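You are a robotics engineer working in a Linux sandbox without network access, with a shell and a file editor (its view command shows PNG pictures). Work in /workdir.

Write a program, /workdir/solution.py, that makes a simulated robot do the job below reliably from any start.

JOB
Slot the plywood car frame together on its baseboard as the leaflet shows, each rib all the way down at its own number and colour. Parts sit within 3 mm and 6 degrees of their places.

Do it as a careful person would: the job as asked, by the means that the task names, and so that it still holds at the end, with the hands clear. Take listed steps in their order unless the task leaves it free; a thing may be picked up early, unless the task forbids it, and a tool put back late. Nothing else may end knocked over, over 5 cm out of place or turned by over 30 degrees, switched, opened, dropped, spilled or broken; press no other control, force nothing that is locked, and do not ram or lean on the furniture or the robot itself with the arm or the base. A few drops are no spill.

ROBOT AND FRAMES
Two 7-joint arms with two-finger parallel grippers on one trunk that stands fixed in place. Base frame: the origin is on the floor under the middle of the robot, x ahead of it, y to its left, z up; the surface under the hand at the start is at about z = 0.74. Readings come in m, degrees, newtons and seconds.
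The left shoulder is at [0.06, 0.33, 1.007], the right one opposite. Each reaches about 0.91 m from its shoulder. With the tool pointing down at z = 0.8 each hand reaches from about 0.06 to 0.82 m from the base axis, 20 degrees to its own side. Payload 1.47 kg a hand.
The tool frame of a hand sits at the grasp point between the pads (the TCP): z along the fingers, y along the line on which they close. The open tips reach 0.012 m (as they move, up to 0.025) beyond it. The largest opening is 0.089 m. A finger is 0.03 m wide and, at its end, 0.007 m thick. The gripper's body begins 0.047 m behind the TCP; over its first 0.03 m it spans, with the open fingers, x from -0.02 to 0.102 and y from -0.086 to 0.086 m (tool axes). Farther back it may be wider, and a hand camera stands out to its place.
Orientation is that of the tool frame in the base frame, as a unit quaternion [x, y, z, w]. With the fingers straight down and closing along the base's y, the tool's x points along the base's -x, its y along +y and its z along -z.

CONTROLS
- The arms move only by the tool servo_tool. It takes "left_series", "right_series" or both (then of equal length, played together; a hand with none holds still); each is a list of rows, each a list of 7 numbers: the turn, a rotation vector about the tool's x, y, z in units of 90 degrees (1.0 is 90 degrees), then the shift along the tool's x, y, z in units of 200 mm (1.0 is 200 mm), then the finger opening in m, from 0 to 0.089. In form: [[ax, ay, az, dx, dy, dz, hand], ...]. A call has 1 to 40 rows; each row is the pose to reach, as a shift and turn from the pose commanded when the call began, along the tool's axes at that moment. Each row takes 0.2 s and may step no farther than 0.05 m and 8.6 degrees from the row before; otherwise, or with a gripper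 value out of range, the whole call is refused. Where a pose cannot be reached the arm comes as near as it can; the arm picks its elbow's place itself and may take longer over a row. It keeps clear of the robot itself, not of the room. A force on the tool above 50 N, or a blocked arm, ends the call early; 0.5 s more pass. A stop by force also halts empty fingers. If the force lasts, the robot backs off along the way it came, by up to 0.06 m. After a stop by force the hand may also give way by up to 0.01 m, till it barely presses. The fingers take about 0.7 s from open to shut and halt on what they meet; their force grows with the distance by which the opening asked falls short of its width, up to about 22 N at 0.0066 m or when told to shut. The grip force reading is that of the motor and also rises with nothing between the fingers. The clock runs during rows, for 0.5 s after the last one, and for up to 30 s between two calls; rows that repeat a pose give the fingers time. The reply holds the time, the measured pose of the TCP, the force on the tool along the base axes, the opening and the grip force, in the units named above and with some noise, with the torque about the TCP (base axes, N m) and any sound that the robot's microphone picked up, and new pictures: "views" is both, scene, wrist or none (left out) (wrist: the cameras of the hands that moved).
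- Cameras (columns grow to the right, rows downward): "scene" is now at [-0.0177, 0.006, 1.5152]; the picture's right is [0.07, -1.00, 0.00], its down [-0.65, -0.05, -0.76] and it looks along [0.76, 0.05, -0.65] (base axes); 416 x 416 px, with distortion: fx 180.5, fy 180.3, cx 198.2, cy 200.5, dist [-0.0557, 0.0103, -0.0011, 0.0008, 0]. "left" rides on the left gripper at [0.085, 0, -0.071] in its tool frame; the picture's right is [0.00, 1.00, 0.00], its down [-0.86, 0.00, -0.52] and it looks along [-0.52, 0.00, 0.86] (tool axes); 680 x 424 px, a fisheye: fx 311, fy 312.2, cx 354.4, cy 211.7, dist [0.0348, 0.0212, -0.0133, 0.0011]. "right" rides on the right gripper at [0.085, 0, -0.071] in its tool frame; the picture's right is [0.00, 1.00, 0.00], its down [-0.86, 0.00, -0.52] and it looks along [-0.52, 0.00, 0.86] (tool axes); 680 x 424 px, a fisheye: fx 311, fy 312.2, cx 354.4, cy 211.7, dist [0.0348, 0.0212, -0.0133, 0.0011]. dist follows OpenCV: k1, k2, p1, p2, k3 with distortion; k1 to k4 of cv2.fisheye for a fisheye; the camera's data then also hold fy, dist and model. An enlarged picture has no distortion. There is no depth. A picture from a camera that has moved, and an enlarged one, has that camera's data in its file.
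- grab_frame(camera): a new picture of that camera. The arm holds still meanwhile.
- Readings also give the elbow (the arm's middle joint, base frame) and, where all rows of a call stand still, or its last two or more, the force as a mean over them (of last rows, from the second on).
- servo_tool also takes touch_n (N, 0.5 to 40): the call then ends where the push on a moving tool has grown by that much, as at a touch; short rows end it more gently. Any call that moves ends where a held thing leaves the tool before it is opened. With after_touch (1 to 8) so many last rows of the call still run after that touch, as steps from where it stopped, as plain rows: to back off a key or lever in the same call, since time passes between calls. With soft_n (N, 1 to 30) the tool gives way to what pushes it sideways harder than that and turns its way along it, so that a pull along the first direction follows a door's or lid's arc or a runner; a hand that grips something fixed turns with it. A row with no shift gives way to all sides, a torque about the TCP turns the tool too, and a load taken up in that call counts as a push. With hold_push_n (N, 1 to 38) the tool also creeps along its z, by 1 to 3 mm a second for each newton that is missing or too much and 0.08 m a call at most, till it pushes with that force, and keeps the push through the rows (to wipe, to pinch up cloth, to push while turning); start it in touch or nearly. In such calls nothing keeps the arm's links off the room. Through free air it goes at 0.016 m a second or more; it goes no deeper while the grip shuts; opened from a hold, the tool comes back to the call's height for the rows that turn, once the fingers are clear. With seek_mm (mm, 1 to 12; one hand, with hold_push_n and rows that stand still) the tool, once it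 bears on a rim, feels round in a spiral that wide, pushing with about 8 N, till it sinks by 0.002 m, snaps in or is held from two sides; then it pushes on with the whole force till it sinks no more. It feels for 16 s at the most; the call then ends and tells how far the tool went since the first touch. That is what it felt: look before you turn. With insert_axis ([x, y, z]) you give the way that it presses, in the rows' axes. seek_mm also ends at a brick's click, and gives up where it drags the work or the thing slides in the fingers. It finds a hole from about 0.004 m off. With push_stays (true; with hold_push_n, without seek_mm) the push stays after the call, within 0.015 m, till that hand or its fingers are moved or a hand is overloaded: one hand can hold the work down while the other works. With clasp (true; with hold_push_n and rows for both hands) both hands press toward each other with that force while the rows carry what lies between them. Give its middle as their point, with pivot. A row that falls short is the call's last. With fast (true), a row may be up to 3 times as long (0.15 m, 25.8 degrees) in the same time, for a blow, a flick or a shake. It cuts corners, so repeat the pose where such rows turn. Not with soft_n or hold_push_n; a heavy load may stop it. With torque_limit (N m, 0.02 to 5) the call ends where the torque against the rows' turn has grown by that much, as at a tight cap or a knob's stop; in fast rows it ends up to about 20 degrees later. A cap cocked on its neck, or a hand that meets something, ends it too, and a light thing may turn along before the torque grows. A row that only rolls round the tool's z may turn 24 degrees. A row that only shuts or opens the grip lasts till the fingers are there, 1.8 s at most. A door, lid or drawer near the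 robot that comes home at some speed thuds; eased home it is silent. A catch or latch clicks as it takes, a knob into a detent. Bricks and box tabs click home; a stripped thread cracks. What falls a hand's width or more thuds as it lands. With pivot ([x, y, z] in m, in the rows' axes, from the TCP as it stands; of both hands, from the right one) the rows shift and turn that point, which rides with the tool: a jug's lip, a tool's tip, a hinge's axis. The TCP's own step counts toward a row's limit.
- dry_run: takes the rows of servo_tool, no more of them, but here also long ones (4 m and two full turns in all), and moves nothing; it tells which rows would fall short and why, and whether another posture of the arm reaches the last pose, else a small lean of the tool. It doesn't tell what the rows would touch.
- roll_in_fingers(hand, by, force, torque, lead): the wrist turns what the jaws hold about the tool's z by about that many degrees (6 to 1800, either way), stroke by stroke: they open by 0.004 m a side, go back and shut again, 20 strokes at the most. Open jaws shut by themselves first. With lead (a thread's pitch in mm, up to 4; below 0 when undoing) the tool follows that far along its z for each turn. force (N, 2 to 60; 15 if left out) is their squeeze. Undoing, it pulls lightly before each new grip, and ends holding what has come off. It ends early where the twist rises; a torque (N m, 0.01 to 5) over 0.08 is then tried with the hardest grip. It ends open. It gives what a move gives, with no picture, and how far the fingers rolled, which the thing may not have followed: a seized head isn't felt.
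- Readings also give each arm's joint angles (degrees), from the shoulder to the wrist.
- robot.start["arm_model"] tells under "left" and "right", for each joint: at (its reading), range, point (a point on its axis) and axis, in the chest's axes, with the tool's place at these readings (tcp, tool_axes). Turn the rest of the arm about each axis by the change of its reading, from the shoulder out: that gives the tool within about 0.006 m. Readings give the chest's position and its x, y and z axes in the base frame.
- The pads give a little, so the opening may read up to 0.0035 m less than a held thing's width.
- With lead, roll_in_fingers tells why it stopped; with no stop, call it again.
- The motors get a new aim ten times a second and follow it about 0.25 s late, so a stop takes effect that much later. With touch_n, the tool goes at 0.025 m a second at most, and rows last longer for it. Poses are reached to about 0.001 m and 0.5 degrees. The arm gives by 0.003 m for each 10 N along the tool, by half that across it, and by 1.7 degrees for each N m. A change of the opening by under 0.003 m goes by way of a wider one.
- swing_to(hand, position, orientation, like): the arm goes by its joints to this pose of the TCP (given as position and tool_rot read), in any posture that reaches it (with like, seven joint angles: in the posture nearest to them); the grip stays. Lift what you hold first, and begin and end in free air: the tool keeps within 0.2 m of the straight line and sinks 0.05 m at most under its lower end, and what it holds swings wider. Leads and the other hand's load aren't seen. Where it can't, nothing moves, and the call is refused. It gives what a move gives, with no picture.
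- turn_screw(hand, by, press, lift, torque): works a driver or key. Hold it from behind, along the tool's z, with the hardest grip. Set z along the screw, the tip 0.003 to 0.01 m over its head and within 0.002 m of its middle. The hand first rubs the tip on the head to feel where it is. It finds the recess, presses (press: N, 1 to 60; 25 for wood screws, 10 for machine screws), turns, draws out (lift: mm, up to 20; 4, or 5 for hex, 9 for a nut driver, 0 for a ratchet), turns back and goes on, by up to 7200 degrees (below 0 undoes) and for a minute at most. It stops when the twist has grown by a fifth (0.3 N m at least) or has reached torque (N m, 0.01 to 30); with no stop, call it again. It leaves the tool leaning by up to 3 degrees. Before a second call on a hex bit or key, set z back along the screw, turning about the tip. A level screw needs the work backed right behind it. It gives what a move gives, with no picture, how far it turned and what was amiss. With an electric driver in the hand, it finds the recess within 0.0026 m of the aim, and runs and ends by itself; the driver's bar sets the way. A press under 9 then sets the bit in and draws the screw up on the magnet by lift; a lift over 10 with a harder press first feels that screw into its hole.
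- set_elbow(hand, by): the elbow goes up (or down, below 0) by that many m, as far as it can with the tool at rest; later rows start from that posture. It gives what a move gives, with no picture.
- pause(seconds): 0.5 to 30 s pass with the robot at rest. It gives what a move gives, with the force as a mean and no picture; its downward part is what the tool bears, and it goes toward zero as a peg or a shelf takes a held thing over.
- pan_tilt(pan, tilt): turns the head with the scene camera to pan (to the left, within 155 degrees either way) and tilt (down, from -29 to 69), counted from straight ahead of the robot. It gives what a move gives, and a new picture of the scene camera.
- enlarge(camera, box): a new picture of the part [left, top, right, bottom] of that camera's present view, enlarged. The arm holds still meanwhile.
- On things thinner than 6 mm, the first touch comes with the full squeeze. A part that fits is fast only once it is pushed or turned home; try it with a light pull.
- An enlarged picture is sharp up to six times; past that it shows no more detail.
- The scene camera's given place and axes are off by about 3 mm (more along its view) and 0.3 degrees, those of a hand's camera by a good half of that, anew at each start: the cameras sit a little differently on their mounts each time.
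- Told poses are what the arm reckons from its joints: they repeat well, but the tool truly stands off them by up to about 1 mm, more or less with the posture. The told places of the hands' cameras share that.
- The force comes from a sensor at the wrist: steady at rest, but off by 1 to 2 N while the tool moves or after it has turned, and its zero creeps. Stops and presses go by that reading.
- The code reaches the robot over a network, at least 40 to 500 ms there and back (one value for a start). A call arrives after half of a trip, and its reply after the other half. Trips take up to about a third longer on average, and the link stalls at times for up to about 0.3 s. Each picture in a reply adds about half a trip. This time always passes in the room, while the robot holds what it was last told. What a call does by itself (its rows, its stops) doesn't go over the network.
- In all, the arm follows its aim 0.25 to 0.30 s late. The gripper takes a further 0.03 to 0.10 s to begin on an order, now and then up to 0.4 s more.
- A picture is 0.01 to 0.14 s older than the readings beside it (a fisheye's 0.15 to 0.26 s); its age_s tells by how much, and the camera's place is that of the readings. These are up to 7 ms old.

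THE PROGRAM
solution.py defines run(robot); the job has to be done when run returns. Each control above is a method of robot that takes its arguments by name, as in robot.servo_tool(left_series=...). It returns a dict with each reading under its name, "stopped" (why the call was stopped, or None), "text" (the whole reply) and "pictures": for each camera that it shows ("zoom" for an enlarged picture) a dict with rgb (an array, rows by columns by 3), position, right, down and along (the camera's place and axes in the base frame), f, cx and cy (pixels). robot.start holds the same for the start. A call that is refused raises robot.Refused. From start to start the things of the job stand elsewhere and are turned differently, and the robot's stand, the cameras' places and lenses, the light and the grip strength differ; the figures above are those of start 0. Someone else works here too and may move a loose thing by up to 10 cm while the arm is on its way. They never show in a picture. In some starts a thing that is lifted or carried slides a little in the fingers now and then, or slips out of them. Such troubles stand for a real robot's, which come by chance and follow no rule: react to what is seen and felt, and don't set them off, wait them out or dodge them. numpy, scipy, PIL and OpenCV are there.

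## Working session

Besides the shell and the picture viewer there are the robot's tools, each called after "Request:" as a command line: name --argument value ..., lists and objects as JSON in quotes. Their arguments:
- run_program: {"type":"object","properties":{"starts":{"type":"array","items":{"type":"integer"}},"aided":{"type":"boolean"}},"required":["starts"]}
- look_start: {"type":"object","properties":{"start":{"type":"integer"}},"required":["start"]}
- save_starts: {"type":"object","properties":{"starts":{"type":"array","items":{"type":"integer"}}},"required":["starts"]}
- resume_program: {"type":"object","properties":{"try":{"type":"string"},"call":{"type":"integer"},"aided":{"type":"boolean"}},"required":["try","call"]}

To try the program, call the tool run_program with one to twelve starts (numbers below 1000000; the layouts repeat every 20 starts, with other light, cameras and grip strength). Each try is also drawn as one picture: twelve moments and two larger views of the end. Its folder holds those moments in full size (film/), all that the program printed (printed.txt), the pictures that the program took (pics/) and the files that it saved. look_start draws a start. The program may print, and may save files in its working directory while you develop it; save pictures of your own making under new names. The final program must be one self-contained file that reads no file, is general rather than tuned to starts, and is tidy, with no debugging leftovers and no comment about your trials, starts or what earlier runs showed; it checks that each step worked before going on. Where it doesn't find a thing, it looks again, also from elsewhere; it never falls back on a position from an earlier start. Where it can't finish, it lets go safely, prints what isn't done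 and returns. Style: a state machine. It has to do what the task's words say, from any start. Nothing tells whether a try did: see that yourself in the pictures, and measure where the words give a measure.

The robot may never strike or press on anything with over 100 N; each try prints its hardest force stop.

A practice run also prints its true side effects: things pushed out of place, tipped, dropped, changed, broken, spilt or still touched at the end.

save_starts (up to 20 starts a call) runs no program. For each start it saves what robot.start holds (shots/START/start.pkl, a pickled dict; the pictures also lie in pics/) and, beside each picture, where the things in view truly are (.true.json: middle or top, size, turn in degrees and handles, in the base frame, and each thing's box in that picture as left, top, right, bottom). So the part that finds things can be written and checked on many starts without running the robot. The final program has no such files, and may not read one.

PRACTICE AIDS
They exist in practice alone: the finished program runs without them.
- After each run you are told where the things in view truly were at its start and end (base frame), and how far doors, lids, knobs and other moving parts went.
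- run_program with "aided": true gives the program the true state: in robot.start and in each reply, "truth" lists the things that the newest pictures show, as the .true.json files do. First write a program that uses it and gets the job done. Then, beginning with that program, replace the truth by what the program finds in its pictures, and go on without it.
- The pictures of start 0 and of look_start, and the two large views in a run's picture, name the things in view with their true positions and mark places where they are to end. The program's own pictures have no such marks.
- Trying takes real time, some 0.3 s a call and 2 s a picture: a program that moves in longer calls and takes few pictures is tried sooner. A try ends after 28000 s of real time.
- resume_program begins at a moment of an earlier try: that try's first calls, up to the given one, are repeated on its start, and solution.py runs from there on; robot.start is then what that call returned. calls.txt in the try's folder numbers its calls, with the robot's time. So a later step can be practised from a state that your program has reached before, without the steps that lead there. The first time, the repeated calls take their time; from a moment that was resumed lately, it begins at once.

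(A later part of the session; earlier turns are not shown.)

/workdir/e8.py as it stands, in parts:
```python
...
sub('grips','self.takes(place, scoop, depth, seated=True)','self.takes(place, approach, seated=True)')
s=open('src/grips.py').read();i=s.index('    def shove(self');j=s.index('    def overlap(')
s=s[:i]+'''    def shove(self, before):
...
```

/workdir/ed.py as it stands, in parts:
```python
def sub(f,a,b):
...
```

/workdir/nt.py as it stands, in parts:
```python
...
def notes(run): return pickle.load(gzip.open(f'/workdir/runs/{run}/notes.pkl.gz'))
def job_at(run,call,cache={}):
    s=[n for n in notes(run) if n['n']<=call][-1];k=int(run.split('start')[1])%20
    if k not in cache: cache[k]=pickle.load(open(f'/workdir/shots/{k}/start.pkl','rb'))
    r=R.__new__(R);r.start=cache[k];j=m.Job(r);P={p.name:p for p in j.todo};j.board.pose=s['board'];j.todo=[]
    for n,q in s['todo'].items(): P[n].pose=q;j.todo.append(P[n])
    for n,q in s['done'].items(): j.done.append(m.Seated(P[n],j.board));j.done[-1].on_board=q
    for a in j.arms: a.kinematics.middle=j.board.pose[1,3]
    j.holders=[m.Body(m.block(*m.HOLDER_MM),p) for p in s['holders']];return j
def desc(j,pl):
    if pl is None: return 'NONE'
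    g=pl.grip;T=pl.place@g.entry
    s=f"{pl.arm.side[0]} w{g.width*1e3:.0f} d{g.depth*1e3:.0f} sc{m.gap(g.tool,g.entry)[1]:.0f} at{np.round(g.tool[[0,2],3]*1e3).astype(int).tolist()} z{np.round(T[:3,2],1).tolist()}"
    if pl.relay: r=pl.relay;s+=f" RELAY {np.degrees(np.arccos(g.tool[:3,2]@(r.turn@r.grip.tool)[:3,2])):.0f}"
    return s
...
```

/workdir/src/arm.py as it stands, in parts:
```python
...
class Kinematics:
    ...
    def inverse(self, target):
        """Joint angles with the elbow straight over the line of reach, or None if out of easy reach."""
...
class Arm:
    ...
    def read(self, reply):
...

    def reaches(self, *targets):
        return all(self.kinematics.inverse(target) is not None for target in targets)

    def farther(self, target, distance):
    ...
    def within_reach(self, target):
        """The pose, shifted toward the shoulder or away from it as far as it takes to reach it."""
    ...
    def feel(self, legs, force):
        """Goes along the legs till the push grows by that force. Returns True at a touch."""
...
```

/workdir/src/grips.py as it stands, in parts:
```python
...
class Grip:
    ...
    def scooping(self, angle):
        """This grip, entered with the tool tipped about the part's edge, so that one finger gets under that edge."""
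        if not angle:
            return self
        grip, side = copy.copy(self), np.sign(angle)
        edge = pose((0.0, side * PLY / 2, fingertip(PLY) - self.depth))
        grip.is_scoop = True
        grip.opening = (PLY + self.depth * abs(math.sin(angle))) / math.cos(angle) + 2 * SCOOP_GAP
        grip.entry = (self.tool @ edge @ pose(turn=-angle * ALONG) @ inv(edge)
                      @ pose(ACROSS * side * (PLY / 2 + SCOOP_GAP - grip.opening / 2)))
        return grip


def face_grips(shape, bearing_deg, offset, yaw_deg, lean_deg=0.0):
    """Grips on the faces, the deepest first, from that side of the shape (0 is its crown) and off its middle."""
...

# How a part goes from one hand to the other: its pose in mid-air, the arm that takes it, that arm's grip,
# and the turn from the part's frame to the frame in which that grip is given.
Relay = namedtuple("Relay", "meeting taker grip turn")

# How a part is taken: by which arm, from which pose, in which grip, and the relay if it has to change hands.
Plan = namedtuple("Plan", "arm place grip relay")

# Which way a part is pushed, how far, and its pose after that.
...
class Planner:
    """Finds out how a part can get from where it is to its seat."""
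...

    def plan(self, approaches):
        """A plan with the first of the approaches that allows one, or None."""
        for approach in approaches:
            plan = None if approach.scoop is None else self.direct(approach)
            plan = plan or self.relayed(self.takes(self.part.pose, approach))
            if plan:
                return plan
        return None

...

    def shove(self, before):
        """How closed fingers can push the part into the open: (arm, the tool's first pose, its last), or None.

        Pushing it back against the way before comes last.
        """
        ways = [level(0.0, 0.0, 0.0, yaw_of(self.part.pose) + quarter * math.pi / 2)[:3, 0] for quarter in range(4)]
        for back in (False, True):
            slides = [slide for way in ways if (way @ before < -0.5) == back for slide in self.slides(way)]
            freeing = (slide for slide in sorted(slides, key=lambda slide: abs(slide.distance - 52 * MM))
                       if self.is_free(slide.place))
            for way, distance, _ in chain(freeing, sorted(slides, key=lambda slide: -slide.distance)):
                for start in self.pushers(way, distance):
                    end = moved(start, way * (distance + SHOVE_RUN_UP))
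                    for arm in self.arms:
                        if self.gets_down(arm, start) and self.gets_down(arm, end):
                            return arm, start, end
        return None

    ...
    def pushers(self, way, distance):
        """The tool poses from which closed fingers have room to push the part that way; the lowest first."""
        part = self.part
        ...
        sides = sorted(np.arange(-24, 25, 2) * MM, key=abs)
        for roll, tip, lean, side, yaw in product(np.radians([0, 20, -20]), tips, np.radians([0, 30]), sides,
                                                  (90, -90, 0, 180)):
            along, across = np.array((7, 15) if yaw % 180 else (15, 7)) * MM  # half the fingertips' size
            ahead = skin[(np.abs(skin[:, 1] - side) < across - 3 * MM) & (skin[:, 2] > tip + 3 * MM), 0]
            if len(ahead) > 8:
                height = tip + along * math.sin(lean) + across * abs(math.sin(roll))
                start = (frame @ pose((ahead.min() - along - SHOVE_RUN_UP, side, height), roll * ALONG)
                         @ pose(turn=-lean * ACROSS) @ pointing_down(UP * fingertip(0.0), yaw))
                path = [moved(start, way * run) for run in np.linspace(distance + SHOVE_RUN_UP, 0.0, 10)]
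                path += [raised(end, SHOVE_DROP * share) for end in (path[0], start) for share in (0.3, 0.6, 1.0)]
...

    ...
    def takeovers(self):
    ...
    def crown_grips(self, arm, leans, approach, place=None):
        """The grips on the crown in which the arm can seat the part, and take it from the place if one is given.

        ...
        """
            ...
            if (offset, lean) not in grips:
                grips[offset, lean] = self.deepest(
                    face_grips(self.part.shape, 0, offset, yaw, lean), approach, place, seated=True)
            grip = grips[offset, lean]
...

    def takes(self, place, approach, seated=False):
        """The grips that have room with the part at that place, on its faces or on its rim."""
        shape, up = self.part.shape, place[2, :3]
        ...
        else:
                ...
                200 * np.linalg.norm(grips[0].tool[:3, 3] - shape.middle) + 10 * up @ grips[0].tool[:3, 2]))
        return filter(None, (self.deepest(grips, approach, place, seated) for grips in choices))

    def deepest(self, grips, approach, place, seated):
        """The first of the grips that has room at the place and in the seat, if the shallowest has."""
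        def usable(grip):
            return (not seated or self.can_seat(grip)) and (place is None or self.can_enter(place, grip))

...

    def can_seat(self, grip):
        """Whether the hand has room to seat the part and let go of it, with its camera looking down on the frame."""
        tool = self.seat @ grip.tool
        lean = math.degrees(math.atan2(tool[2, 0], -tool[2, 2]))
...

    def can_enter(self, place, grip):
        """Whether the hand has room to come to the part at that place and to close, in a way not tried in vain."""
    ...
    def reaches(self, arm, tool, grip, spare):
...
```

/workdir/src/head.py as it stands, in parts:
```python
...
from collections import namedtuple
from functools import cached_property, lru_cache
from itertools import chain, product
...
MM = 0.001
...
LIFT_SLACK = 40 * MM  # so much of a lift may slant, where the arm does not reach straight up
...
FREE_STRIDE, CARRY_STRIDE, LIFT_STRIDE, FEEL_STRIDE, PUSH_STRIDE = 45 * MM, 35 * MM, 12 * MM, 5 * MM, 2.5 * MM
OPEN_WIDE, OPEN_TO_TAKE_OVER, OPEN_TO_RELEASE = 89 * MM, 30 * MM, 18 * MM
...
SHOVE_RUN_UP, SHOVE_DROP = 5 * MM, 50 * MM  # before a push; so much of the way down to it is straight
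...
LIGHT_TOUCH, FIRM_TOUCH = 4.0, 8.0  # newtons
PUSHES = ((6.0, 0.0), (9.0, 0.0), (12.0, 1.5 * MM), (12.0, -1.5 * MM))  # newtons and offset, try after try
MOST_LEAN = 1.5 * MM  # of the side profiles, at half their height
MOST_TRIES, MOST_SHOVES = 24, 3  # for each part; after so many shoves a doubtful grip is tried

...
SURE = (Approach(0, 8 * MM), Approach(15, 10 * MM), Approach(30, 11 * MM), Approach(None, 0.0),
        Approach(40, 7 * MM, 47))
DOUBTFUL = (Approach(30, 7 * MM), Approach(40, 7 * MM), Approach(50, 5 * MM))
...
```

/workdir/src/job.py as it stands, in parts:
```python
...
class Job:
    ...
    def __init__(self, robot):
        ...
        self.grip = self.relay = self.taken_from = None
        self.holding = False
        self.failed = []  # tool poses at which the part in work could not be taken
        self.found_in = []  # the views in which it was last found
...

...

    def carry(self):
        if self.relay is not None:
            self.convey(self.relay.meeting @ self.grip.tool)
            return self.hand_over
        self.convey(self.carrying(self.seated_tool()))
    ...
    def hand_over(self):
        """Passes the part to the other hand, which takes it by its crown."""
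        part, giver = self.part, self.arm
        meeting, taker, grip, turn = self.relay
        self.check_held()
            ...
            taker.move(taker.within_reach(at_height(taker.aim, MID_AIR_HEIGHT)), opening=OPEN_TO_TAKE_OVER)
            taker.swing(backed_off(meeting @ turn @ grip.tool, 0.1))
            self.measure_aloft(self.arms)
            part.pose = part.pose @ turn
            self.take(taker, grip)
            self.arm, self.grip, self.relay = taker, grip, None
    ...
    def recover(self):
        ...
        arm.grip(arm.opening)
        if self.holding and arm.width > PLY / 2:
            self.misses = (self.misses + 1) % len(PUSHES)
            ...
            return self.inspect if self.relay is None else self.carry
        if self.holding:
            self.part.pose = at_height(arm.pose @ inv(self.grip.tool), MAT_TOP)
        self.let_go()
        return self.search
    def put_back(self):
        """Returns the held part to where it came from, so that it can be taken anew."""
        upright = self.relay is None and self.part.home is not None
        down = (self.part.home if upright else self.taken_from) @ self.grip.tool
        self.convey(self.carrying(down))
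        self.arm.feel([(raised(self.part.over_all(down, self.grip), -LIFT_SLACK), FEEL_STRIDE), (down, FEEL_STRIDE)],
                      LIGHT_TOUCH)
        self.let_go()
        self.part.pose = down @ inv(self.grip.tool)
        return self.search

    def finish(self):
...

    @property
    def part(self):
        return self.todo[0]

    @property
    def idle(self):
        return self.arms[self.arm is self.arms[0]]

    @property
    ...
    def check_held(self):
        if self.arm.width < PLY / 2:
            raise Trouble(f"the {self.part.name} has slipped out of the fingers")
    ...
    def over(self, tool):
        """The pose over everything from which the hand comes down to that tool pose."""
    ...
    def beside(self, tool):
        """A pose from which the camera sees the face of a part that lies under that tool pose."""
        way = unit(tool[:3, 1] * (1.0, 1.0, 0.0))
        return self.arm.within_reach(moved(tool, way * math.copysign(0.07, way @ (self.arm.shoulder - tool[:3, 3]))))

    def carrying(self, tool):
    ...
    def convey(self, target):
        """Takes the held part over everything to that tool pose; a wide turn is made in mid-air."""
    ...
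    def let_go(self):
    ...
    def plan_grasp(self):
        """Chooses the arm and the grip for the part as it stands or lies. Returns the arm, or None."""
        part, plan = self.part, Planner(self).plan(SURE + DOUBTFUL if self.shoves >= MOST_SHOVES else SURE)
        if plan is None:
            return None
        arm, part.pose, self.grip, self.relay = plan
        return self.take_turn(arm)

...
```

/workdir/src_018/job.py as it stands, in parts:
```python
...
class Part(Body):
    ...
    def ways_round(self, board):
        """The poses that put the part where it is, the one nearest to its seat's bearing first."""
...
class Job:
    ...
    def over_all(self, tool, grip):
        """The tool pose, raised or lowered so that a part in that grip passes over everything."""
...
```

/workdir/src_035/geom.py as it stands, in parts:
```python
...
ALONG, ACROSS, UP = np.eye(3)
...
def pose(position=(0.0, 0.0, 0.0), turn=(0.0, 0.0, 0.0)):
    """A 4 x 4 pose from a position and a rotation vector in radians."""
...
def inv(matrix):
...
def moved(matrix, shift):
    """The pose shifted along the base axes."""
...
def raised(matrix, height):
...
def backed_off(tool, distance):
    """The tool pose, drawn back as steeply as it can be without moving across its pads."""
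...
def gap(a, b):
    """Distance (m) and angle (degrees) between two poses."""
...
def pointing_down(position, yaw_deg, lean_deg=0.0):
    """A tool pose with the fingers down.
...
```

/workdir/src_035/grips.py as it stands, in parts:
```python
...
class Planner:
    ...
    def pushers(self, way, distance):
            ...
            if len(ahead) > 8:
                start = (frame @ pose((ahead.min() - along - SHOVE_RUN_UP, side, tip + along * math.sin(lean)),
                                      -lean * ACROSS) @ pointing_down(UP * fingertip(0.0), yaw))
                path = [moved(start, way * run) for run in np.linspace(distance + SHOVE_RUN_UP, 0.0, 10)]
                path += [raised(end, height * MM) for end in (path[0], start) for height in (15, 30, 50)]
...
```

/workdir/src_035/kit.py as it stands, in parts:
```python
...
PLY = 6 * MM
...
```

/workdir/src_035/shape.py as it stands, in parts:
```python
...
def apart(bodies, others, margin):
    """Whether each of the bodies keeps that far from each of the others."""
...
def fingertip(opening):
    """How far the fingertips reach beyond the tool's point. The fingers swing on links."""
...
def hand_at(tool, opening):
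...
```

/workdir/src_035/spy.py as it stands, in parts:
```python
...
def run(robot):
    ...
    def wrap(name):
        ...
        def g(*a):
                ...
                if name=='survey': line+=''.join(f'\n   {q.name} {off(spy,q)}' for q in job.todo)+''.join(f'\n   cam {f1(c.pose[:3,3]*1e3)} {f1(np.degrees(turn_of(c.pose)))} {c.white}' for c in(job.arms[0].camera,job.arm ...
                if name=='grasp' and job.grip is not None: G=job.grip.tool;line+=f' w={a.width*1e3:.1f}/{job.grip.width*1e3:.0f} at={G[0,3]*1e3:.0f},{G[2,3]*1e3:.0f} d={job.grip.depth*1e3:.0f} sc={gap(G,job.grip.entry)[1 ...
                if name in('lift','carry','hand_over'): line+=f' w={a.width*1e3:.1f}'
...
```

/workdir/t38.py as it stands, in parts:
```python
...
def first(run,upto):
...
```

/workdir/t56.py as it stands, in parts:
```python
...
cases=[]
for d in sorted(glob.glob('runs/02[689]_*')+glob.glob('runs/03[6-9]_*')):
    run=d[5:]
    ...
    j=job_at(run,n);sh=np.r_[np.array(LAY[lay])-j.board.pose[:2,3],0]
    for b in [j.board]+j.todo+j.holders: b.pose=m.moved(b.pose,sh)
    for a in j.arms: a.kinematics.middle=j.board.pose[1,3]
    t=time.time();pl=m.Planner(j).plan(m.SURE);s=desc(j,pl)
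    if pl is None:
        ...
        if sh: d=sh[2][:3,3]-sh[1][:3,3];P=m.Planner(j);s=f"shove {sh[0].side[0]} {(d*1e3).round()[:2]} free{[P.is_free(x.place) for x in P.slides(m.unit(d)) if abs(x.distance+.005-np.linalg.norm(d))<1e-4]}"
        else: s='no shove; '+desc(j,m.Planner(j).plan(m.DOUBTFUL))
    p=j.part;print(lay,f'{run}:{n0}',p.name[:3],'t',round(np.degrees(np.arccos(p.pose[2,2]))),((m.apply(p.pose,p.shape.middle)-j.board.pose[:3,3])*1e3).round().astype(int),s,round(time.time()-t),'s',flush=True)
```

```bash
cd /workdir && cp -r src src_037b && python - <<'E'
from ed import sub
# the sideways tilt gave no more room
sub('grips','''        for roll, tip, lean, side, yaw in product(np.radians([0, 20, -20]), tips, np.radians([0, 30]), sides,
                                                  (90, -90, 0, 180)):
''','''        for tip, lean, side, yaw in product(tips, np.radians([0, 30]), sides, (90, -90, 0, 180)):
''')
sub('grips','''                height = tip + along * math.sin(lean) + across * abs(math.sin(roll))
                start = (frame @ pose((ahead.min() - along - SHOVE_RUN_UP, side, height), roll * ALONG)
                         @ pose(turn=-lean * ACROSS) @ pointing_down(UP * fingertip(0.0), yaw))
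''','''                start = (frame @ pose((ahead.min() - along - SHOVE_RUN_UP, side, tip + along * math.sin(lean)),
                                      -lean * ACROSS) @ pointing_down(UP * fingertip(0.0), yaw))
''')
sub('grips','''# How a part goes from one hand to the other: its pose in mid-air, the arm that takes it, that arm's grip,
# and the turn from the part's frame to the frame in which that grip is given.
Relay = namedtuple("Relay", "meeting taker grip turn")

# How a part is taken: by which arm, from which pose, in which grip, and the relay if it has to change hands.
Plan = namedtuple("Plan", "arm place grip relay")
''','''# How a part goes from one hand to the other: its pose in mid-air, the arm that takes it, and that arm's grip.
Relay = namedtuple("Relay", "meeting taker grip")

# How a part is taken: by which arm, from which pose and in which grip; the relay if it has to change hands,
# and whether it has to be stood in its holder first.
Plan = namedtuple("Plan", "arm place grip relay via_holder", defaults=(None, False))
''')
s=open('src/grips.py').read()
a=s.index('    def plan(self, approaches):');b=s.index('    def shove(self, before):')
s=s[:a]+'''    def plan(self, last_resort):
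        """The best plan, or None. It keeps the part the same way round if it can."""
        routes = [(self.to_seat, SURE)]
        if last_resort:
            routes += [(self.to_holder, SURE), (self.to_seat, DOUBTFUL), (self.to_holder, DOUBTFUL)]
        plans = (route(place, approach) for route, approaches in routes
                 for approach, place in product(approaches, self.part.ways_round(self.board)))
        return next(filter(None, plans), None)

    def to_seat(self, place, approach):
        """A plan that seats the part, or None: best with one hand on its crown, at worst with a change of hands."""
        if approach.scoop is None:
            return self.relayed(place, approach)
        for arm in self.arms:
            for grip in self.crown_grips(arm, range(-30, 51, 5), approach, place):
                return Plan(arm, place, grip)
        return self.direct(place, approach, self.seat) or self.relayed(place, approach)

    def to_holder(self, place, approach):
        """A plan that stands the part in its holder, where it can be taken in a better grip, or None."""
        if approach.scoop is None or self.part.home is None:
            return None
        plan = self.direct(place, approach, self.part.home)
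        return plan and plan._replace(via_holder=True)

    def direct(self, place, approach, goal):
        """A plan in which one hand takes the part and sets it down at the goal, or None."""
        for grip in self.takes(place, approach, goal):
            for arm in self.arms:
                if all(self.reaches(arm, tool, grip, 0.0) for tool in (place @ grip.entry, goal @ grip.tool)):
                    return Plan(arm, place, grip)
        return None

    def relayed(self, place, approach):
        """A plan in which one hand takes the part and passes it on, or None."""
        for given in self.takes(place, approach):
            hand = hand_at(given.tool, given.opening)
            for giver, taker in (self.arms, self.arms[::-1]):
                if not self.reaches(giver, place @ given.entry, given, 0.0):
                    continue
                for taken in self.takeovers[taker]:
                    if apart(hand, hand_at(taken.tool, OPEN_TO_TAKE_OVER), 6 * MM):
                        meeting = self.meeting(giver, given.tool, taker, taken.tool)
                        if meeting is not None:
                            return Plan(giver, place, given, Relay(meeting, taker, taken))
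        return None

'''+s[b:]
open('src/grips.py','w').write(s)
sub('grips','''                grips[offset, lean] = self.deepest(
                    face_grips(self.part.shape, 0, offset, yaw, lean), approach, place, seated=True)''','''                grips[offset, lean] = self.deepest(
                    face_grips(self.part.shape, 0, offset, yaw, lean), approach, place, self.seat)''')
sub('grips','''    def takes(self, place, approach, seated=False):
        """The grips that have room with the part at that place, on its faces or on its rim."""''','''    def takes(self, place, approach, goal=None):
        """The grips, on its faces or on its rim, that have room with the part at that place and at the goal."""''')
sub('grips','self.deepest(grips, approach, place, seated) for grips','self.deepest(grips, approach, place, goal) for grips')
sub('grips','''    def deepest(self, grips, approach, place, seated):
        """The first of the grips that has room at the place and in the seat, if the shallowest has."""
        def usable(grip):
            return (not seated or self.can_seat(grip)) and (place is None or self.can_enter(place, grip))''','''    def deepest(self, grips, approach, place, goal):
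        """The first of the grips that has room at the place and at the goal, if the shallowest has."""
        def usable(grip):
            return (goal is None or self.can_set_down(goal, grip)) and (place is None or self.can_enter(place, grip))''')
sub('grips','''    def can_seat(self, grip):
        """Whether the hand has room to seat the part and let go of it, with its camera looking down on the frame."""
        tool = self.seat @ grip.tool''','''    def can_set_down(self, goal, grip):
        """Whether the hand has room to set the part down there and let go of it, with its camera looking down."""
        tool = goal @ grip.tool''')
sub('job','''        self.holding = False
        self.failed = []''','''        self.holding = self.via_holder = False
        self.failed = []''')
sub('job','''    def carry(self):
        if self.relay''','''    def carry(self):
        if self.via_holder:
            return self.put_back
        if self.relay''')
sub('job','meeting, taker, grip, turn = self.relay','meeting, taker, grip = self.relay')
sub('job','backed_off(meeting @ turn @ grip.tool, 0.1)','backed_off(meeting @ grip.tool, 0.1)')
sub('job','''            part.pose = part.pose @ turn
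''','')
sub('job','''        part, giver = self.part, self.arm
        meeting''','''        giver = self.arm
        meeting''')
sub('job','''        """Returns the held part to where it came from, so that it can be taken anew."""
        upright = self.relay is None and self.part.home is not None
        down = (self.part.home if upright else self.taken_from) @ self.grip.tool
        self.convey(self.carrying(down))
        self.arm.feel([(raised(self.part.over_all(down, self.grip), -LIFT_SLACK), FEEL_STRIDE), (down, FEEL_STRIDE)],
                      LIGHT_TOUCH)
        self.let_go()
        self.part.pose = down @ inv(self.grip.tool)
        return self.search
''','''        """Stands the held part in its holder, or lays it where it came from, so that it can be taken anew."""
        part, arm = self.part, self.arm
        place = part.home if self.relay is None and part.home is not None else self.taken_from
        self.convey(self.carrying(place @ self.grip.tool))
        for shift in HOLDER_SEARCH:
            down = place @ pose(ACROSS * shift) @ self.grip.tool
            high = raised(part.over_all(down, self.grip), -LIFT_SLACK)
            arm.feel([(high, FEEL_STRIDE), (down, FEEL_STRIDE)], LIGHT_TOUCH)
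            self.check_held()
            if arm.pose[2, 3] - down[2, 3] < 6 * MM:
                break
        self.let_go()
        part.pose = place
        return self.search
''')
sub('job','''        part, plan = self.part, Planner(self).plan(SURE + DOUBTFUL if self.shoves >= MOST_SHOVES else SURE)
        if plan is None:
            return None
        arm, part.pose, self.grip, self.relay = plan
''','''        plan = Planner(self).plan(last_resort=self.shoves >= MOST_SHOVES)
        if plan is None:
            return None
        arm, self.part.pose, self.grip, self.relay, self.via_holder = plan
''')
sub('head','''MOST_LEAN = 1.5''','''HOLDER_SEARCH = (0.0, 1.5 * MM, -1.5 * MM, 0.0)  # offsets across a holder, try after try
MOST_LEAN = 1.5''')
sub('head','after so many shoves a doubtful grip is tried','after so many shoves the last resorts are tried')
sub('spy',"""+(' RELAY' if job.relay else '')""","""+(' RELAY' if job.relay else '')+(' HOLDER' if job.via_holder else '')""")
E
sed -i 's/(r.turn@r.grip.tool)/r.grip.tool/' nt.py
python - <<'E'
s=open('/workdir/nt.py').read()
s=s.replace("    return s\ndef shove_debug","    if pl.via_holder: s+=' HOLDER'\n    if m.gap(pl.place,j.part.ways_round(j.board)[0])[1]>1: s+=' FLIP'\n    return s\ndef shove_debug")
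s=s.replace("    j.holders=[m.Body","    N0=notes(run)[0]\n    for p in j.todo: p.home=m.moved(N0['todo'][p.name],np.zeros(3)) if N0['todo'].get(p.name) is not None else None\n    j.holders=[m.Body")
open('/workdir/nt.py','w').write(s)
E
sed -i 's/plan(m.SURE)/plan(False)/; s/plan(m.DOUBTFUL)/plan(True)/' t51.py t56.py; sed -i 's/j.todo+j.holders: b.pose=m.moved(b.pose,sh)/j.todo+j.holders: b.pose=m.moved(b.pose,sh)\n    for b in j.todo: b.home=m.moved(b.home,sh)/' t56.py
grep -n "can_seat\|seated=" src/grips.py src/job.py; python mk.py && python t51.py 037_start124:157 && python - <<'E'
from nt import *
N=notes('037_start126');n=[n for n in N if n['n0']>=165 and n['state']=='search'][0];j=job_at('037_start126',n['n']);pl=m.Planner(j).plan(False);arm=j.arm=pl.arm;T=pl.place@pl.grip.entry
print(desc(j,pl),T)
for name,f in (('over',lambda:j.over(T)),('beside',lambda:j.beside(j.over(T)))):
    try: print(name,f()[:3,3],np.degrees(arm.kinematics.inverse(f())))
    except m.Trouble as e: print(name,e)
print(np.degrees(arm.kinematics.limits).T)
E
```

```text
2031 lines
037_start124:157 red ri t 68 no shove; l w6 d10 sc40 at[45, 58] z[-0.0, 0.5, -0.9] HOLDER 44 s
r w6 d12 sc40 at[-68, 57] z[0.5, 0.6, -0.7] [[ 0.76 -0.43  0.48  0.51]
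 [-0.65 -0.5   0.58 -0.34]
 [-0.   -0.75 -0.66  0.78]
 [ 0.    0.    0.    1.  ]]
over [ 0.48 -0.37  0.92] [-25.03  -9.66   0.   146.02  66.74  52.28 -32.35]
beside the right arm cannot reach its next place
[[-169.27 -110.27 -169.27   30.   -169.27  -89.27 -169.27]
 [ 169.27  112.27  169.27  150.    169.27  172.27  169.27]]
```

```bash
cd /workdir && python - <<'E'
from ed import sub
sub('head','from functools import','from contextlib import suppress\nfrom functools import')
sub('job','''        return self.arm.within_reach(moved(tool, way * math.copysign(0.07, way @ (self.arm.shoulder - tool[:3, 3]))))
''','''        nearer = way * math.copysign(0.07, way @ (self.arm.shoulder - tool[:3, 3]))
        for shift in (nearer, -nearer):
            with suppress(Trouble):
                return self.arm.within_reach(moved(tool, shift))
        return tool
''')
sub('arm','''    def reaches(self, *targets):
        return all(self.kinematics.inverse(target) is not None for target in targets)
''','''    @property
    def is_empty(self):
        """Whether the fingers have closed on nothing."""
        return self.width < PLY / 2

    def reaches(self, target):
        return self.kinematics.inverse(target) is not None
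''')
sub('job','''            self.check_held()
            if arm.pose[2, 3] - down[2, 3] < 6 * MM:
''','''            if arm.is_empty or arm.pose[2, 3] - down[2, 3] < 6 * MM:
''')
sub('job','if self.holding and arm.width > PLY / 2:','if self.holding and not arm.is_empty:')
sub('job','if self.arm.width < PLY / 2:','if self.arm.is_empty:')
sub('job','''            if self.holding:
                self.put_back()
            for arm''','''            if self.holding and not self.arm.is_empty:
                self.put_back()
            for arm''')
E
grep -n "arm.reaches\|self.reaches(self" src/arm.py src/job.py src/grips.py; python mk.py && sed -i "s/glob.glob('runs\/03\[6-9\]_\*')/glob.glob('runs\/03[67]_*')/" t56.py && cp v/c1.txt v/c1_old.txt && cp v/c4.txt v/c4_old.txt
(OMP_NUM_THREADS=1 python t56.py 1 > v/c1.txt 2>&1 &) ; (OMP_NUM_THREADS=1 python t56.py 4 > v/c4.txt 2>&1 &) ; sleep 560; wc -l v/c1.txt v/c4.txt; head -1 v/c1.txt
```

```text
src/arm.py:84:            if self.reaches(self.farther(target, distance)):
src/grips.py:285:        """Whether the arm reaches the tool poses, clear of the other arm at rest."""
2040 lines
   50 v/c1.txt
   67 v/c4.txt
  117 total
67 cases
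```

```bash
cd /workdir && ls -la v/c1.txt v/c4.txt v/c1_old.txt v/c4_old.txt; pgrep -af t56; for f in v/c1.txt v/c4.txt v/c1_old.txt v/c4_old.txt; do echo $f $(wc -l < $f) $(grep -cE 'NONE' $f) $(grep -c 'no shove' $f) $(grep -c FLIP $f) $(grep -c HOLDER $f) $(grep -c Traceback $f); done
```

```text
-rw-r--r-- 1 agent agent 5134 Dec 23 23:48 v/c1.txt
-rw-r--r-- 1 agent agent 3265 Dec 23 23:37 v/c1_old.txt
-rw-r--r-- 1 agent agent 5903 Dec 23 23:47 v/c4.txt
-rw-r--r-- 1 agent agent 3252 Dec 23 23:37 v/c4_old.txt
v/c1.txt 60 1 2 0 0 0
v/c4.txt 68 1 1 2 0 0
v/c1_old.txt 39 1 1 0 0 0
v/c4_old.txt 39 1 1 0 0 0
```

```bash
cd /workdir && ls src && wc -l src/*.py | grep -v res && cat mk.py
```

```text
aided0.py
aided1.py
arm.py
drop.py
exp.py
find.py
fit.py
geom.py
grips.py
head.py
head0.py
job.py
kit.py
parts.py
res.py
res020.py
shape.py
spy.py
view.py
    93 src/aided0.py
   125 src/aided1.py
   205 src/arm.py
    35 src/drop.py
    25 src/exp.py
   162 src/find.py
   116 src/fit.py
    84 src/geom.py
   315 src/grips.py
    77 src/head.py
     8 src/head0.py
   566 src/job.py
    53 src/kit.py
    74 src/parts.py
   194 src/shape.py
    70 src/spy.py
   102 src/view.py
  2374 total
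import sys
names=['head','geom','arm','kit','shape','view','fit','find','parts','grips','job']
s='\n\n'.join(open(f'src/{n}.py').read() for n in names)
if 'final' in sys.argv: s=s.replace("    fit.outlines = outlines\n","")
else:
    for n in ['spy']+sys.argv[1:]: s+='\n\n'+open(f'src/{n}.py').read()
open('solution.py','w').write(s)
compile(s,'solution.py','exec');print(s.count('\n'),'lines')
```

```bash
cd /workdir && grep -nE 'NONE|no shove|FLIP|HOLDER|Traceback' v/c1.txt v/c4.txt v/c1_old.txt v/c4_old.txt; tail -5 v/c1.txt; cat t56.py
```

```text
v/c1.txt:16:1 028_start43:286 yel t 83 [-149 -131  -25] no shove; NONE 40 s
v/c1.txt:51:1 037_start124:138 red t 62 [ 41 212  -6] no shove; l w6 d10 sc40 at[64, 49] z[-0.2, 0.3, -0.9] 41 s
v/c4.txt:16:4 028_start43:286 yel t 83 [-149 -131  -25] no shove; NONE 40 s
v/c4.txt:33:4 028_start71:458 blu t 47 [ 33 198  12] l w6 d30 sc0 at[-55, 73] z[-0.0, 0.7, -0.7] FLIP 3 s
v/c4.txt:63:4 037_start130:392 tea t 41 [  23 -179   18] l w6 d10 sc0 at[-60, 99] z[-0.3, -0.6, -0.7] FLIP 4 s
v/c1_old.txt:16:1 028_start43:286 yel t 83 [-149 -131  -25] no shove; NONE 14 s
v/c4_old.txt:16:4 028_start43:286 yel t 83 [-149 -131  -25] no shove; NONE 14 s
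1 037_start126:465 tea t 18 [  34 -276   31] r w6 d30 sc0 at[0, 91] z[0.0, -0.3, -1.0] 0 s
1 037_start126:516 blu t 44 [ 40 195  14] l w6 d30 sc0 at[55, 73] z[0.0, 0.7, -0.7] 1 s
1 037_start129:136 red t 85 [ 44 281  -6] l w6 d8 sc40 at[-66, 47] z[0.5, -0.5, -0.7] 8 s
1 037_start129:229 ora t 62 [  -4 -204   -5] shove r [55.  0.] free[True] 12 s
1 037_start129:456 tea t 52 [  28 -194   12] l w6 d14 sc0 at[65, 80] z[-0.2, -0.8, -0.6] 1 s
"""planner coverage: recorded fallen poses, moved to other layouts. args: layouts"""
from nt import *
import glob,time,re
LAY={1:(.45,.155),4:(.6,.155),10:(.55,-.045),8:(.45,.055),5:(.6,.055)}
cases=[]
for d in sorted(glob.glob('runs/02[689]_*')+glob.glob('runs/03[67]_*')):
    run=d[5:]
    try: N=notes(run)
    except Exception: continue
    seen=set()
    for i,n in enumerate(N):
        if n['state']=='search' and n['next']=='locate' and n['part'] not in seen and 'rib' in n['part']:
            seen.add(n['part']);P=n['todo'][n['part']]
            if P[2,2]<.99 and not any(q is None for q in n['todo'].values()) and len(n['todo'])==10-[p.name for p in m.kit_parts()].index(n['part']): cases.append((run,n['n0'],n['n']))
print(len(cases),'cases',flush=True)
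for lay in map(int,sys.argv[1:]):
  for run,n0,n in cases:
    j=job_at(run,n);sh=np.r_[np.array(LAY[lay])-j.board.pose[:2,3],0]
    for b in [j.board]+j.todo+j.holders: b.pose=m.moved(b.pose,sh)
    for b in j.todo: b.home=m.moved(b.home,sh)
    for a in j.arms: a.kinematics.middle=j.board.pose[1,3]
    t=time.time();pl=m.Planner(j).plan(False);s=desc(j,pl)
    if pl is None:
        sh=m.Planner(j).shove(np.zeros(3))
        if sh: d=sh[2][:3,3]-sh[1][:3,3];P=m.Planner(j);s=f"shove {sh[0].side[0]} {(d*1e3).round()[:2]} free{[P.is_free(x.place) for x in P.slides(m.unit(d)) if abs(x.distance+.005-np.linalg.norm(d))<1e-4]}"
        else: s='no shove; '+desc(j,m.Planner(j).plan(True))
    p=j.part;print(lay,f'{run}:{n0}',p.name[:3],'t',round(np.degrees(np.arccos(p.pose[2,2]))),((m.apply(p.pose,p.shape.middle)-j.board.pose[:3,3])*1e3).round().astype(int),s,round(time.time()-t),'s',flush=True)
```

```bash
cd /workdir && cat src/head.py src/geom.py src/arm.py
```

```text
"""Slots the plywood car frame together: both side profiles, then the ribs from front to rear.

The program knows the kit (outlines, colours, seats) and finds the baseboard and every part in its
pictures. A state machine takes one part at a time: locate, grasp, lift, carry, align, insert,
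release, verify. A part that is not where it was expected is searched for and taken again.

Lengths are in metres unless a name says otherwise. A part's frame has its origin in the middle of
its foot, x along it, y through its thickness and z up.
"""
import copy
import math
from collections import namedtuple
from contextlib import suppress
from functools import cached_property, lru_cache
from itertools import chain, product

import cv2
import numpy as np
from scipy.spatial.transform import Rotation

MM = 0.001
TABLE_TOP = 0.74
MAT_TOP = TABLE_TOP + 12 * MM
BOARD_TOP = MAT_TOP + 20 * MM
WORK_AREA = ((0.25, 0.9), (-0.65, 0.7))

CARRY_HEIGHT = BOARD_TOP + 0.11  # of a carried part's foot
LOOK_HEIGHT = BOARD_TOP + 0.145  # of the tool, with the fingertips over everything
SWING_HEIGHT = BOARD_TOP + 0.2
MID_AIR_HEIGHT = BOARD_TOP + 0.28  # where a held part can be turned over
LIFT_SLACK = 40 * MM  # so much of a lift may slant, where the arm does not reach straight up
SPARE_REACH = (30 * MM, 15 * MM, 0.0, -10 * MM)  # at carrying height
HOVER = 14 * MM  # of a held part over the mouth of its slots
FREE_STRIDE, CARRY_STRIDE, LIFT_STRIDE, FEEL_STRIDE, PUSH_STRIDE = 45 * MM, 35 * MM, 12 * MM, 5 * MM, 2.5 * MM
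OPEN_WIDE, OPEN_TO_TAKE_OVER, OPEN_TO_RELEASE = 89 * MM, 30 * MM, 18 * MM
STEEPEST_PINCH = 16.0  # degrees between a rim's normal and the line of the pads' push
MOST_TILT = 55.0  # degrees of the tool from upright, near the table
SEATING_LEANS = (-32.0, 62.0)  # degrees of the tool from upright at the seat; above 0 the camera is on top
SCOOP_GAP, DEEPEST_SCOOP = 2 * MM, 16 * MM
SHOVE_RUN_UP, SHOVE_DROP = 5 * MM, 50 * MM  # before a push; so much of the way down to it is straight
ELBOW_BENDS = np.radians([30, 150])
ELBOW_ROOM = 0.51  # for elbow and wrist, to either side of the baseboard's middle
WRIST_ROOM = 0.19  # beyond the baseboard's middle, near the table
LIGHT_TOUCH, FIRM_TOUCH = 4.0, 8.0  # newtons
PUSHES = ((6.0, 0.0), (9.0, 0.0), (12.0, 1.5 * MM), (12.0, -1.5 * MM))  # newtons and offset, try after try
HOLDER_SEARCH = (0.0, 1.5 * MM, -1.5 * MM, 0.0)  # offsets across a holder, try after try
MOST_LEAN = 1.5 * MM  # of the side profiles, at half their height
MOST_TRIES, MOST_SHOVES = 24, 3  # for each part; after so many shoves the last resorts are tried

# Ways to take a part, the best first: the degrees between pads and faces (None for a grip on the rim),
# the least depth of the grip, and the pads' steepest slope in degrees.
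Approach = namedtuple("Approach", "scoop depth slope", defaults=(90,))
SURE = (Approach(0, 8 * MM), Approach(15, 10 * MM), Approach(30, 11 * MM), Approach(None, 0.0),
        Approach(40, 7 * MM, 47))
DOUBTFUL = (Approach(30, 7 * MM), Approach(40, 7 * MM), Approach(50, 5 * MM))

# Where a hand takes pictures from, round a point: ahead, toward its own side, and the left hand's yaw in degrees.
BOARD_OUTLOOKS = ((0.08, 0.33, -135), (0.05, 0.06, -135), (0.0, 0.1, 0), (0.02, 0.24, 30))
TABLE_OUTLOOKS = ((0.1, 0.36, -135), (0.05, 0.05, -135), (-0.05, 0.08, 0), (-0.05, 0.32, 0), (0.0, 0.34, 75))
NEAR_OUTLOOKS = ((-0.02, 0.07, 0), (-0.02, -0.07, 0), (0.03, 0.0, -90), (-0.02, 0.02, -135))
WIDE_OUTLOOKS = ((0.08, -0.08, -135), (-0.03, -0.14, -45), (-0.03, 0.14, 20), (0.0, 0.07, 75))

BATCH = 300  # poses that are weighed at a time
LEVELS = 75.0  # steps in which a full match of colour is stored
GRAZING = 0.06
FAINTEST_EDGE = 0.04
FAINTEST_MARK = 0.35
GOOD_FIT = 0.45
NEAR, FAR = (4.0, 2.5, 1.5, 1.0), (8.0, 6.0, 4.0, 2.5, 1.5, 1.0)  # mm within which an edge is sought, round after round


class Trouble(Exception):
    """A step did not work; the state machine may try again."""


class Stuck(Exception):
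    """The job cannot be finished."""
# ---------------------------------------------------------------- poses

ALONG, ACROSS, UP = np.eye(3)


def unit(vectors):
    return vectors / np.maximum(np.linalg.norm(vectors, axis=-1, keepdims=True), 1e-12)


def pose(position=(0.0, 0.0, 0.0), turn=(0.0, 0.0, 0.0)):
    """A 4 x 4 pose from a position and a rotation vector in radians."""
    matrix = np.eye(4)
    matrix[:3, :3] = cv2.Rodrigues(np.asarray(turn, float))[0]
    matrix[:3, 3] = position
    return matrix


def level(x, y, z, yaw=0.0):
    return pose((x, y, z), (0.0, 0.0, yaw))


HALF_TURN = level(0.0, 0.0, 0.0, math.pi)


def inv(matrix):
    result = np.eye(4)
    result[:3, :3] = matrix[:3, :3].T
    result[:3, 3] = -matrix[:3, :3].T @ matrix[:3, 3]
    return result


def apply(matrix, points):
    return np.asarray(points, float) @ matrix[:3, :3].T + matrix[:3, 3]


def moved(matrix, shift):
    """The pose shifted along the base axes."""
    return pose(shift) @ matrix


def raised(matrix, height):
    return moved(matrix, (0.0, 0.0, height))


def at_height(matrix, z):
    return raised(matrix, z - matrix[2, 3])


def placed(matrix, position):
    return moved(matrix, position - matrix[:3, 3])


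def backed_off(tool, distance):
    """The tool pose, drawn back as steeply as it can be without moving across its pads."""
    closing = tool[:3, 1]
    return moved(tool, distance * unit(UP - closing * closing[2] - 0.02 * tool[:3, 2]))


def turn_of(matrix):
    return Rotation.from_matrix(matrix[:3, :3]).as_rotvec()


def yaw_of(matrix):
    return math.atan2(matrix[1, 0], matrix[0, 0])


def gap(a, b):
    """Distance (m) and angle (degrees) between two poses."""
    return np.linalg.norm(a[:3, 3] - b[:3, 3]), math.degrees(np.linalg.norm(turn_of(inv(a) @ b)))


def between(a, b, share):
    result = a @ pose(turn=turn_of(inv(a) @ b) * share)
    result[:3, 3] = a[:3, 3] + share * (b[:3, 3] - a[:3, 3])
    return result


def pointing_down(position, yaw_deg, lean_deg=0.0):
    """A tool pose with the fingers down.

    At yaw 0 the camera is on the far side of the hand. A lean tips the wrist away from the camera.
    """
    return (pose(position, (0.0, 0.0, math.radians(yaw_deg)))
            @ pose(turn=(0.0, -math.radians(lean_deg), 0.0)) @ pose(turn=(math.pi, 0.0, 0.0)))
# ---------------------------------------------------------------- arms

class Kinematics:
    """Forward and inverse kinematics of one arm, from the model that the robot gives."""

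    def __init__(self, start, side):
        model = start["arm_model"][side]
        chest, axes = np.array(start["chest position"]), np.array(start["chest axes"])
        self.home = np.radians(model["at"])
        self.limits = np.radians(model["range"]) + (0.1, -0.1)
        self.limits[3] = ELBOW_BENDS
        self.points = np.array(model["point"]) @ axes + chest
        self.axes = np.array(model["axis"]) @ axes
        self.axes /= np.linalg.norm(self.axes, axis=1)[:, None]
        self.tool = pose(np.array(model["tcp"]) @ axes + chest)
        self.tool[:3, :3] = Rotation.from_matrix((np.array(model["tool_axes"]) @ axes).T).as_matrix()
        self.middle = 0.0  # of the room for the elbow

    def forward(self, joints):
        """The tool's pose, and a point on each joint's axis with that axis."""
        links, points, axes = np.eye(4), [], []
        for point, axis, angle in zip(self.points, self.axes, joints - self.home):
            points.append(links[:3, :3] @ point + links[:3, 3])
            axes.append(links[:3, :3] @ axis)
            link = pose(turn=axis * angle)
            link[:3, 3] = point - link[:3, :3] @ point
            links = links @ link
        return links @ self.tool, np.array(points), np.array(axes)

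    def inverse(self, target):
        """Joint angles with the elbow straight over the line of reach, or None if out of easy reach."""
        reach = target[:3, 3] - 0.25 * target[:3, 2] - self.points[0]
        bearing = math.atan2(reach[1], reach[0])
        spin = (bearing - yaw_of(target) + math.pi) % (2 * math.pi) - math.pi
        sense = np.sign(self.axes[0][2])
        joints = np.array([bearing * sense, 0.4, 0.0, 1.5, 0.0, 1.0, spin * sense])
        for _ in range(40):
            tool, points, axes = self.forward(joints)
            error = np.r_[target[:3, 3] - tool[:3, 3], 0.3 * turn_of(target @ inv(tool))]
            if np.linalg.norm(error) < 1e-4:
                inside = np.all((joints > self.limits[:, 0]) & (joints < self.limits[:, 1]))
                return joints if inside and np.all(np.abs(points[3:, 1] - self.middle) < ELBOW_ROOM) else None
            jacobian = np.vstack([np.cross(axes, tool[:3, 3] - points).T, 0.3 * axes.T])
            jacobian[:, 2] = 0.0
            step = jacobian.T @ np.linalg.solve(jacobian @ jacobian.T + 1e-5 * np.eye(6), error)
            joints = joints + step * min(1.0, 0.4 / np.abs(step).max())
        return None


class Arm:
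    """One arm: keeps track of its commanded pose and turns paths into rows."""

    def __init__(self, robot, side):
        self.robot, self.side = robot, side
        self.outward = 1.0 if side == "left" else -1.0
        self.kinematics = Kinematics(robot.start, side)
        self.shoulder = self.kinematics.points[1]
        self.camera = Camera(robot.start["pictures"][side])
        self.opening = OPEN_WIDE
        self.read(robot.start)
        self.aim = self.pose.copy()

    def read(self, reply):
        self.pose = pose(reply[self.side + "_position"],
                         Rotation.from_quat(reply[self.side + "_tool_rot"]).as_rotvec())
        self.width = reply[self.side + "_grip_width"]
        self.joints = np.radians(reply[self.side + "_joint angles"])

    @property
    def is_empty(self):
        """Whether the fingers have closed on nothing."""
        return self.width < PLY / 2

    def reaches(self, target):
        return self.kinematics.inverse(target) is not None

    def farther(self, target, distance):
        """The pose at the same height, that much farther from the shoulder."""
        return moved(target, distance * unit((target[:3, 3] - self.shoulder) * (1.0, 1.0, 0.0)))

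    def within_reach(self, target):
        """The pose, shifted toward the shoulder or away from it as far as it takes to reach it."""
        for distance in sorted(np.arange(-20, 12) * 0.015, key=abs):
            if self.reaches(self.farther(target, distance)):
                return self.farther(target, distance)
        raise Trouble(f"the {self.side} arm cannot reach its next place")

    def overhead(self, target):
        """The nearest pose that it reaches with the fingertips over everything."""
        return self.within_reach(at_height(target, max(target[2, 3], LOOK_HEIGHT)))

    def hand(self):
        return hand_at(self.pose, self.width)

    def limbs(self, joints):
        """The room that the arm takes up behind the hand."""
        tool, points, _ = self.kinematics.forward(joints)
        points = [points[1], points[3], points[4], points[6] - 40 * MM * tool[:3, 2]]
        return [limb(a, b) for a, b in zip(points, points[1:])]

    def bodies(self):
        return self.hand() + self.limbs(self.joints)

    def bodies_at(self, tool, opening):
        """The room that hand and arm would take up at that tool pose, or None if it is out of reach."""
        joints = self.kinematics.inverse(tool)
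        return None if joints is None else hand_at(tool, opening) + self.limbs(joints)

    def elbow_tilt(self):
        """How far the plane of upper arm and forearm leans from upright, in degrees."""
        return abs(math.degrees(math.asin(self.kinematics.forward(self.joints)[2][3][2])))

    def swing(self, target):
        """Goes by the joints, through free air, to the posture that keeps the elbow tucked in."""
        target = self.within_reach(target)
        self.swing_as(target, self.kinematics.inverse(target))

    def swing_as(self, target, joints, splits=3):
        """Swings to the pose in a posture like that one; by halves if the whole way is refused."""
        try:
            reply = self.robot.swing_to(
                hand=self.side, position=target[:3, 3].tolist(), like=np.degrees(joints).tolist(),
                orientation=Rotation.from_matrix(target[:3, :3]).as_quat().tolist())
        except self.robot.Refused:
            if not splits:
                raise
            halfway = (self.joints + joints) / 2
            stop = self.kinematics.forward(halfway)[0]
            self.swing_as(at_height(stop, max(stop[2, 3], min(self.aim[2, 3], target[2, 3]))), halfway, splits - 1)
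            self.swing_as(target, joints, splits - 1)
            return
        self.read(reply)
        self.aim = self.pose.copy() if reply["stopped"] else target.copy()
        if reply["stopped"]:
            raise Trouble(f"the {self.side} arm was stopped: {reply['stopped']}")

    def steps(self, legs):
        """The poses of the rows along straight legs, each given as (pose, longest row)."""
        poses, last = [], self.aim
        for target, stride in legs:
            distance, angle = gap(last, target)
            count = math.ceil(max(distance / stride, angle / 7.0) - 1e-6)
            poses += [between(last, target, (k + 1) / count) for k in range(count)]
            last = target
        return poses or [last]

    def play(self, poses, **options):
        """Runs rows through the poses. Returns why the robot stopped them early, or None."""
        for first in range(0, len(poses), 40):
            batch, back = poses[first:first + 40], inv(self.aim)
            rows = [[*(turn_of(back @ p) / (math.pi / 2)).tolist(), *((back @ p)[:3, 3] / 0.2).tolist(),
                     self.opening] for p in batch]
            reply = self.robot.servo_tool(**{self.side + "_series": rows}, **options)
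            self.read(reply)
            if reply["stopped"]:
                if "on the row's line" in reply["stopped"]:
                    self.aim = self.nearest_on([self.aim] + batch)
                else:
                    self.aim = self.pose.copy()
                return reply["stopped"].split(";")[0]
            self.aim = batch[-1].copy()
        return None

    def nearest_on(self, poses):
        """The pose along the rows that lies nearest to where the tool is."""
        found = []
        for a, b in zip(poses, poses[1:]):
            line = b[:3, 3] - a[:3, 3]
            share = (self.pose[:3, 3] - a[:3, 3]) @ line / max(line @ line, 1e-12)
            found.append(between(a, b, min(1.0, max(0.0, share))))
        return min(found, key=lambda p: np.linalg.norm(p[:3, 3] - self.pose[:3, 3]))

    def move(self, *targets, stride=FREE_STRIDE, opening=None):
        """Goes through free air by way of the poses, easing into the last one."""
        if opening is not None:
            self.opening = opening
        poses = self.steps([(target, stride) for target in targets])
        before = poses[-2] if len(poses) > 1 else self.aim
        if gap(before, poses[-1])[0] > 0.012:
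            poses.insert(-1, between(before, poses[-1], 0.75))
        if stopped := self.play(poses):
            raise Trouble(f"a move was {stopped}")
        distance, angle = gap(self.aim, self.pose)
        if distance > 0.003 or angle > 1.2:
            self.aim = self.pose.copy()

    def travel(self, target, opening=None):
        """Takes the empty hand up, over everything, and down to the pose."""
        if np.allclose(self.aim, target, atol=0.003) and opening in (None, self.opening):
            return
        up = at_height(self.aim, max(self.aim[2, 3], LOOK_HEIGHT))
        if gap(up, target)[1] > 50 or self.elbow_tilt() > 6:
            if self.aim[2, 3] < SWING_HEIGHT - 5 * MM:
                self.move(up, self.within_reach(at_height(up, SWING_HEIGHT)))
            self.swing(at_height(target, SWING_HEIGHT))
            up = self.aim
        self.move(up, at_height(target, max(target[2, 3], LOOK_HEIGHT)), target, opening=opening)

    def feel(self, legs, force):
        """Goes along the legs till the push grows by that force. Returns True at a touch."""
        return self.play(self.steps(legs), touch_n=force) is not None

    def grip(self, opening):
        self.opening = opening
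        self.play([self.aim])
```

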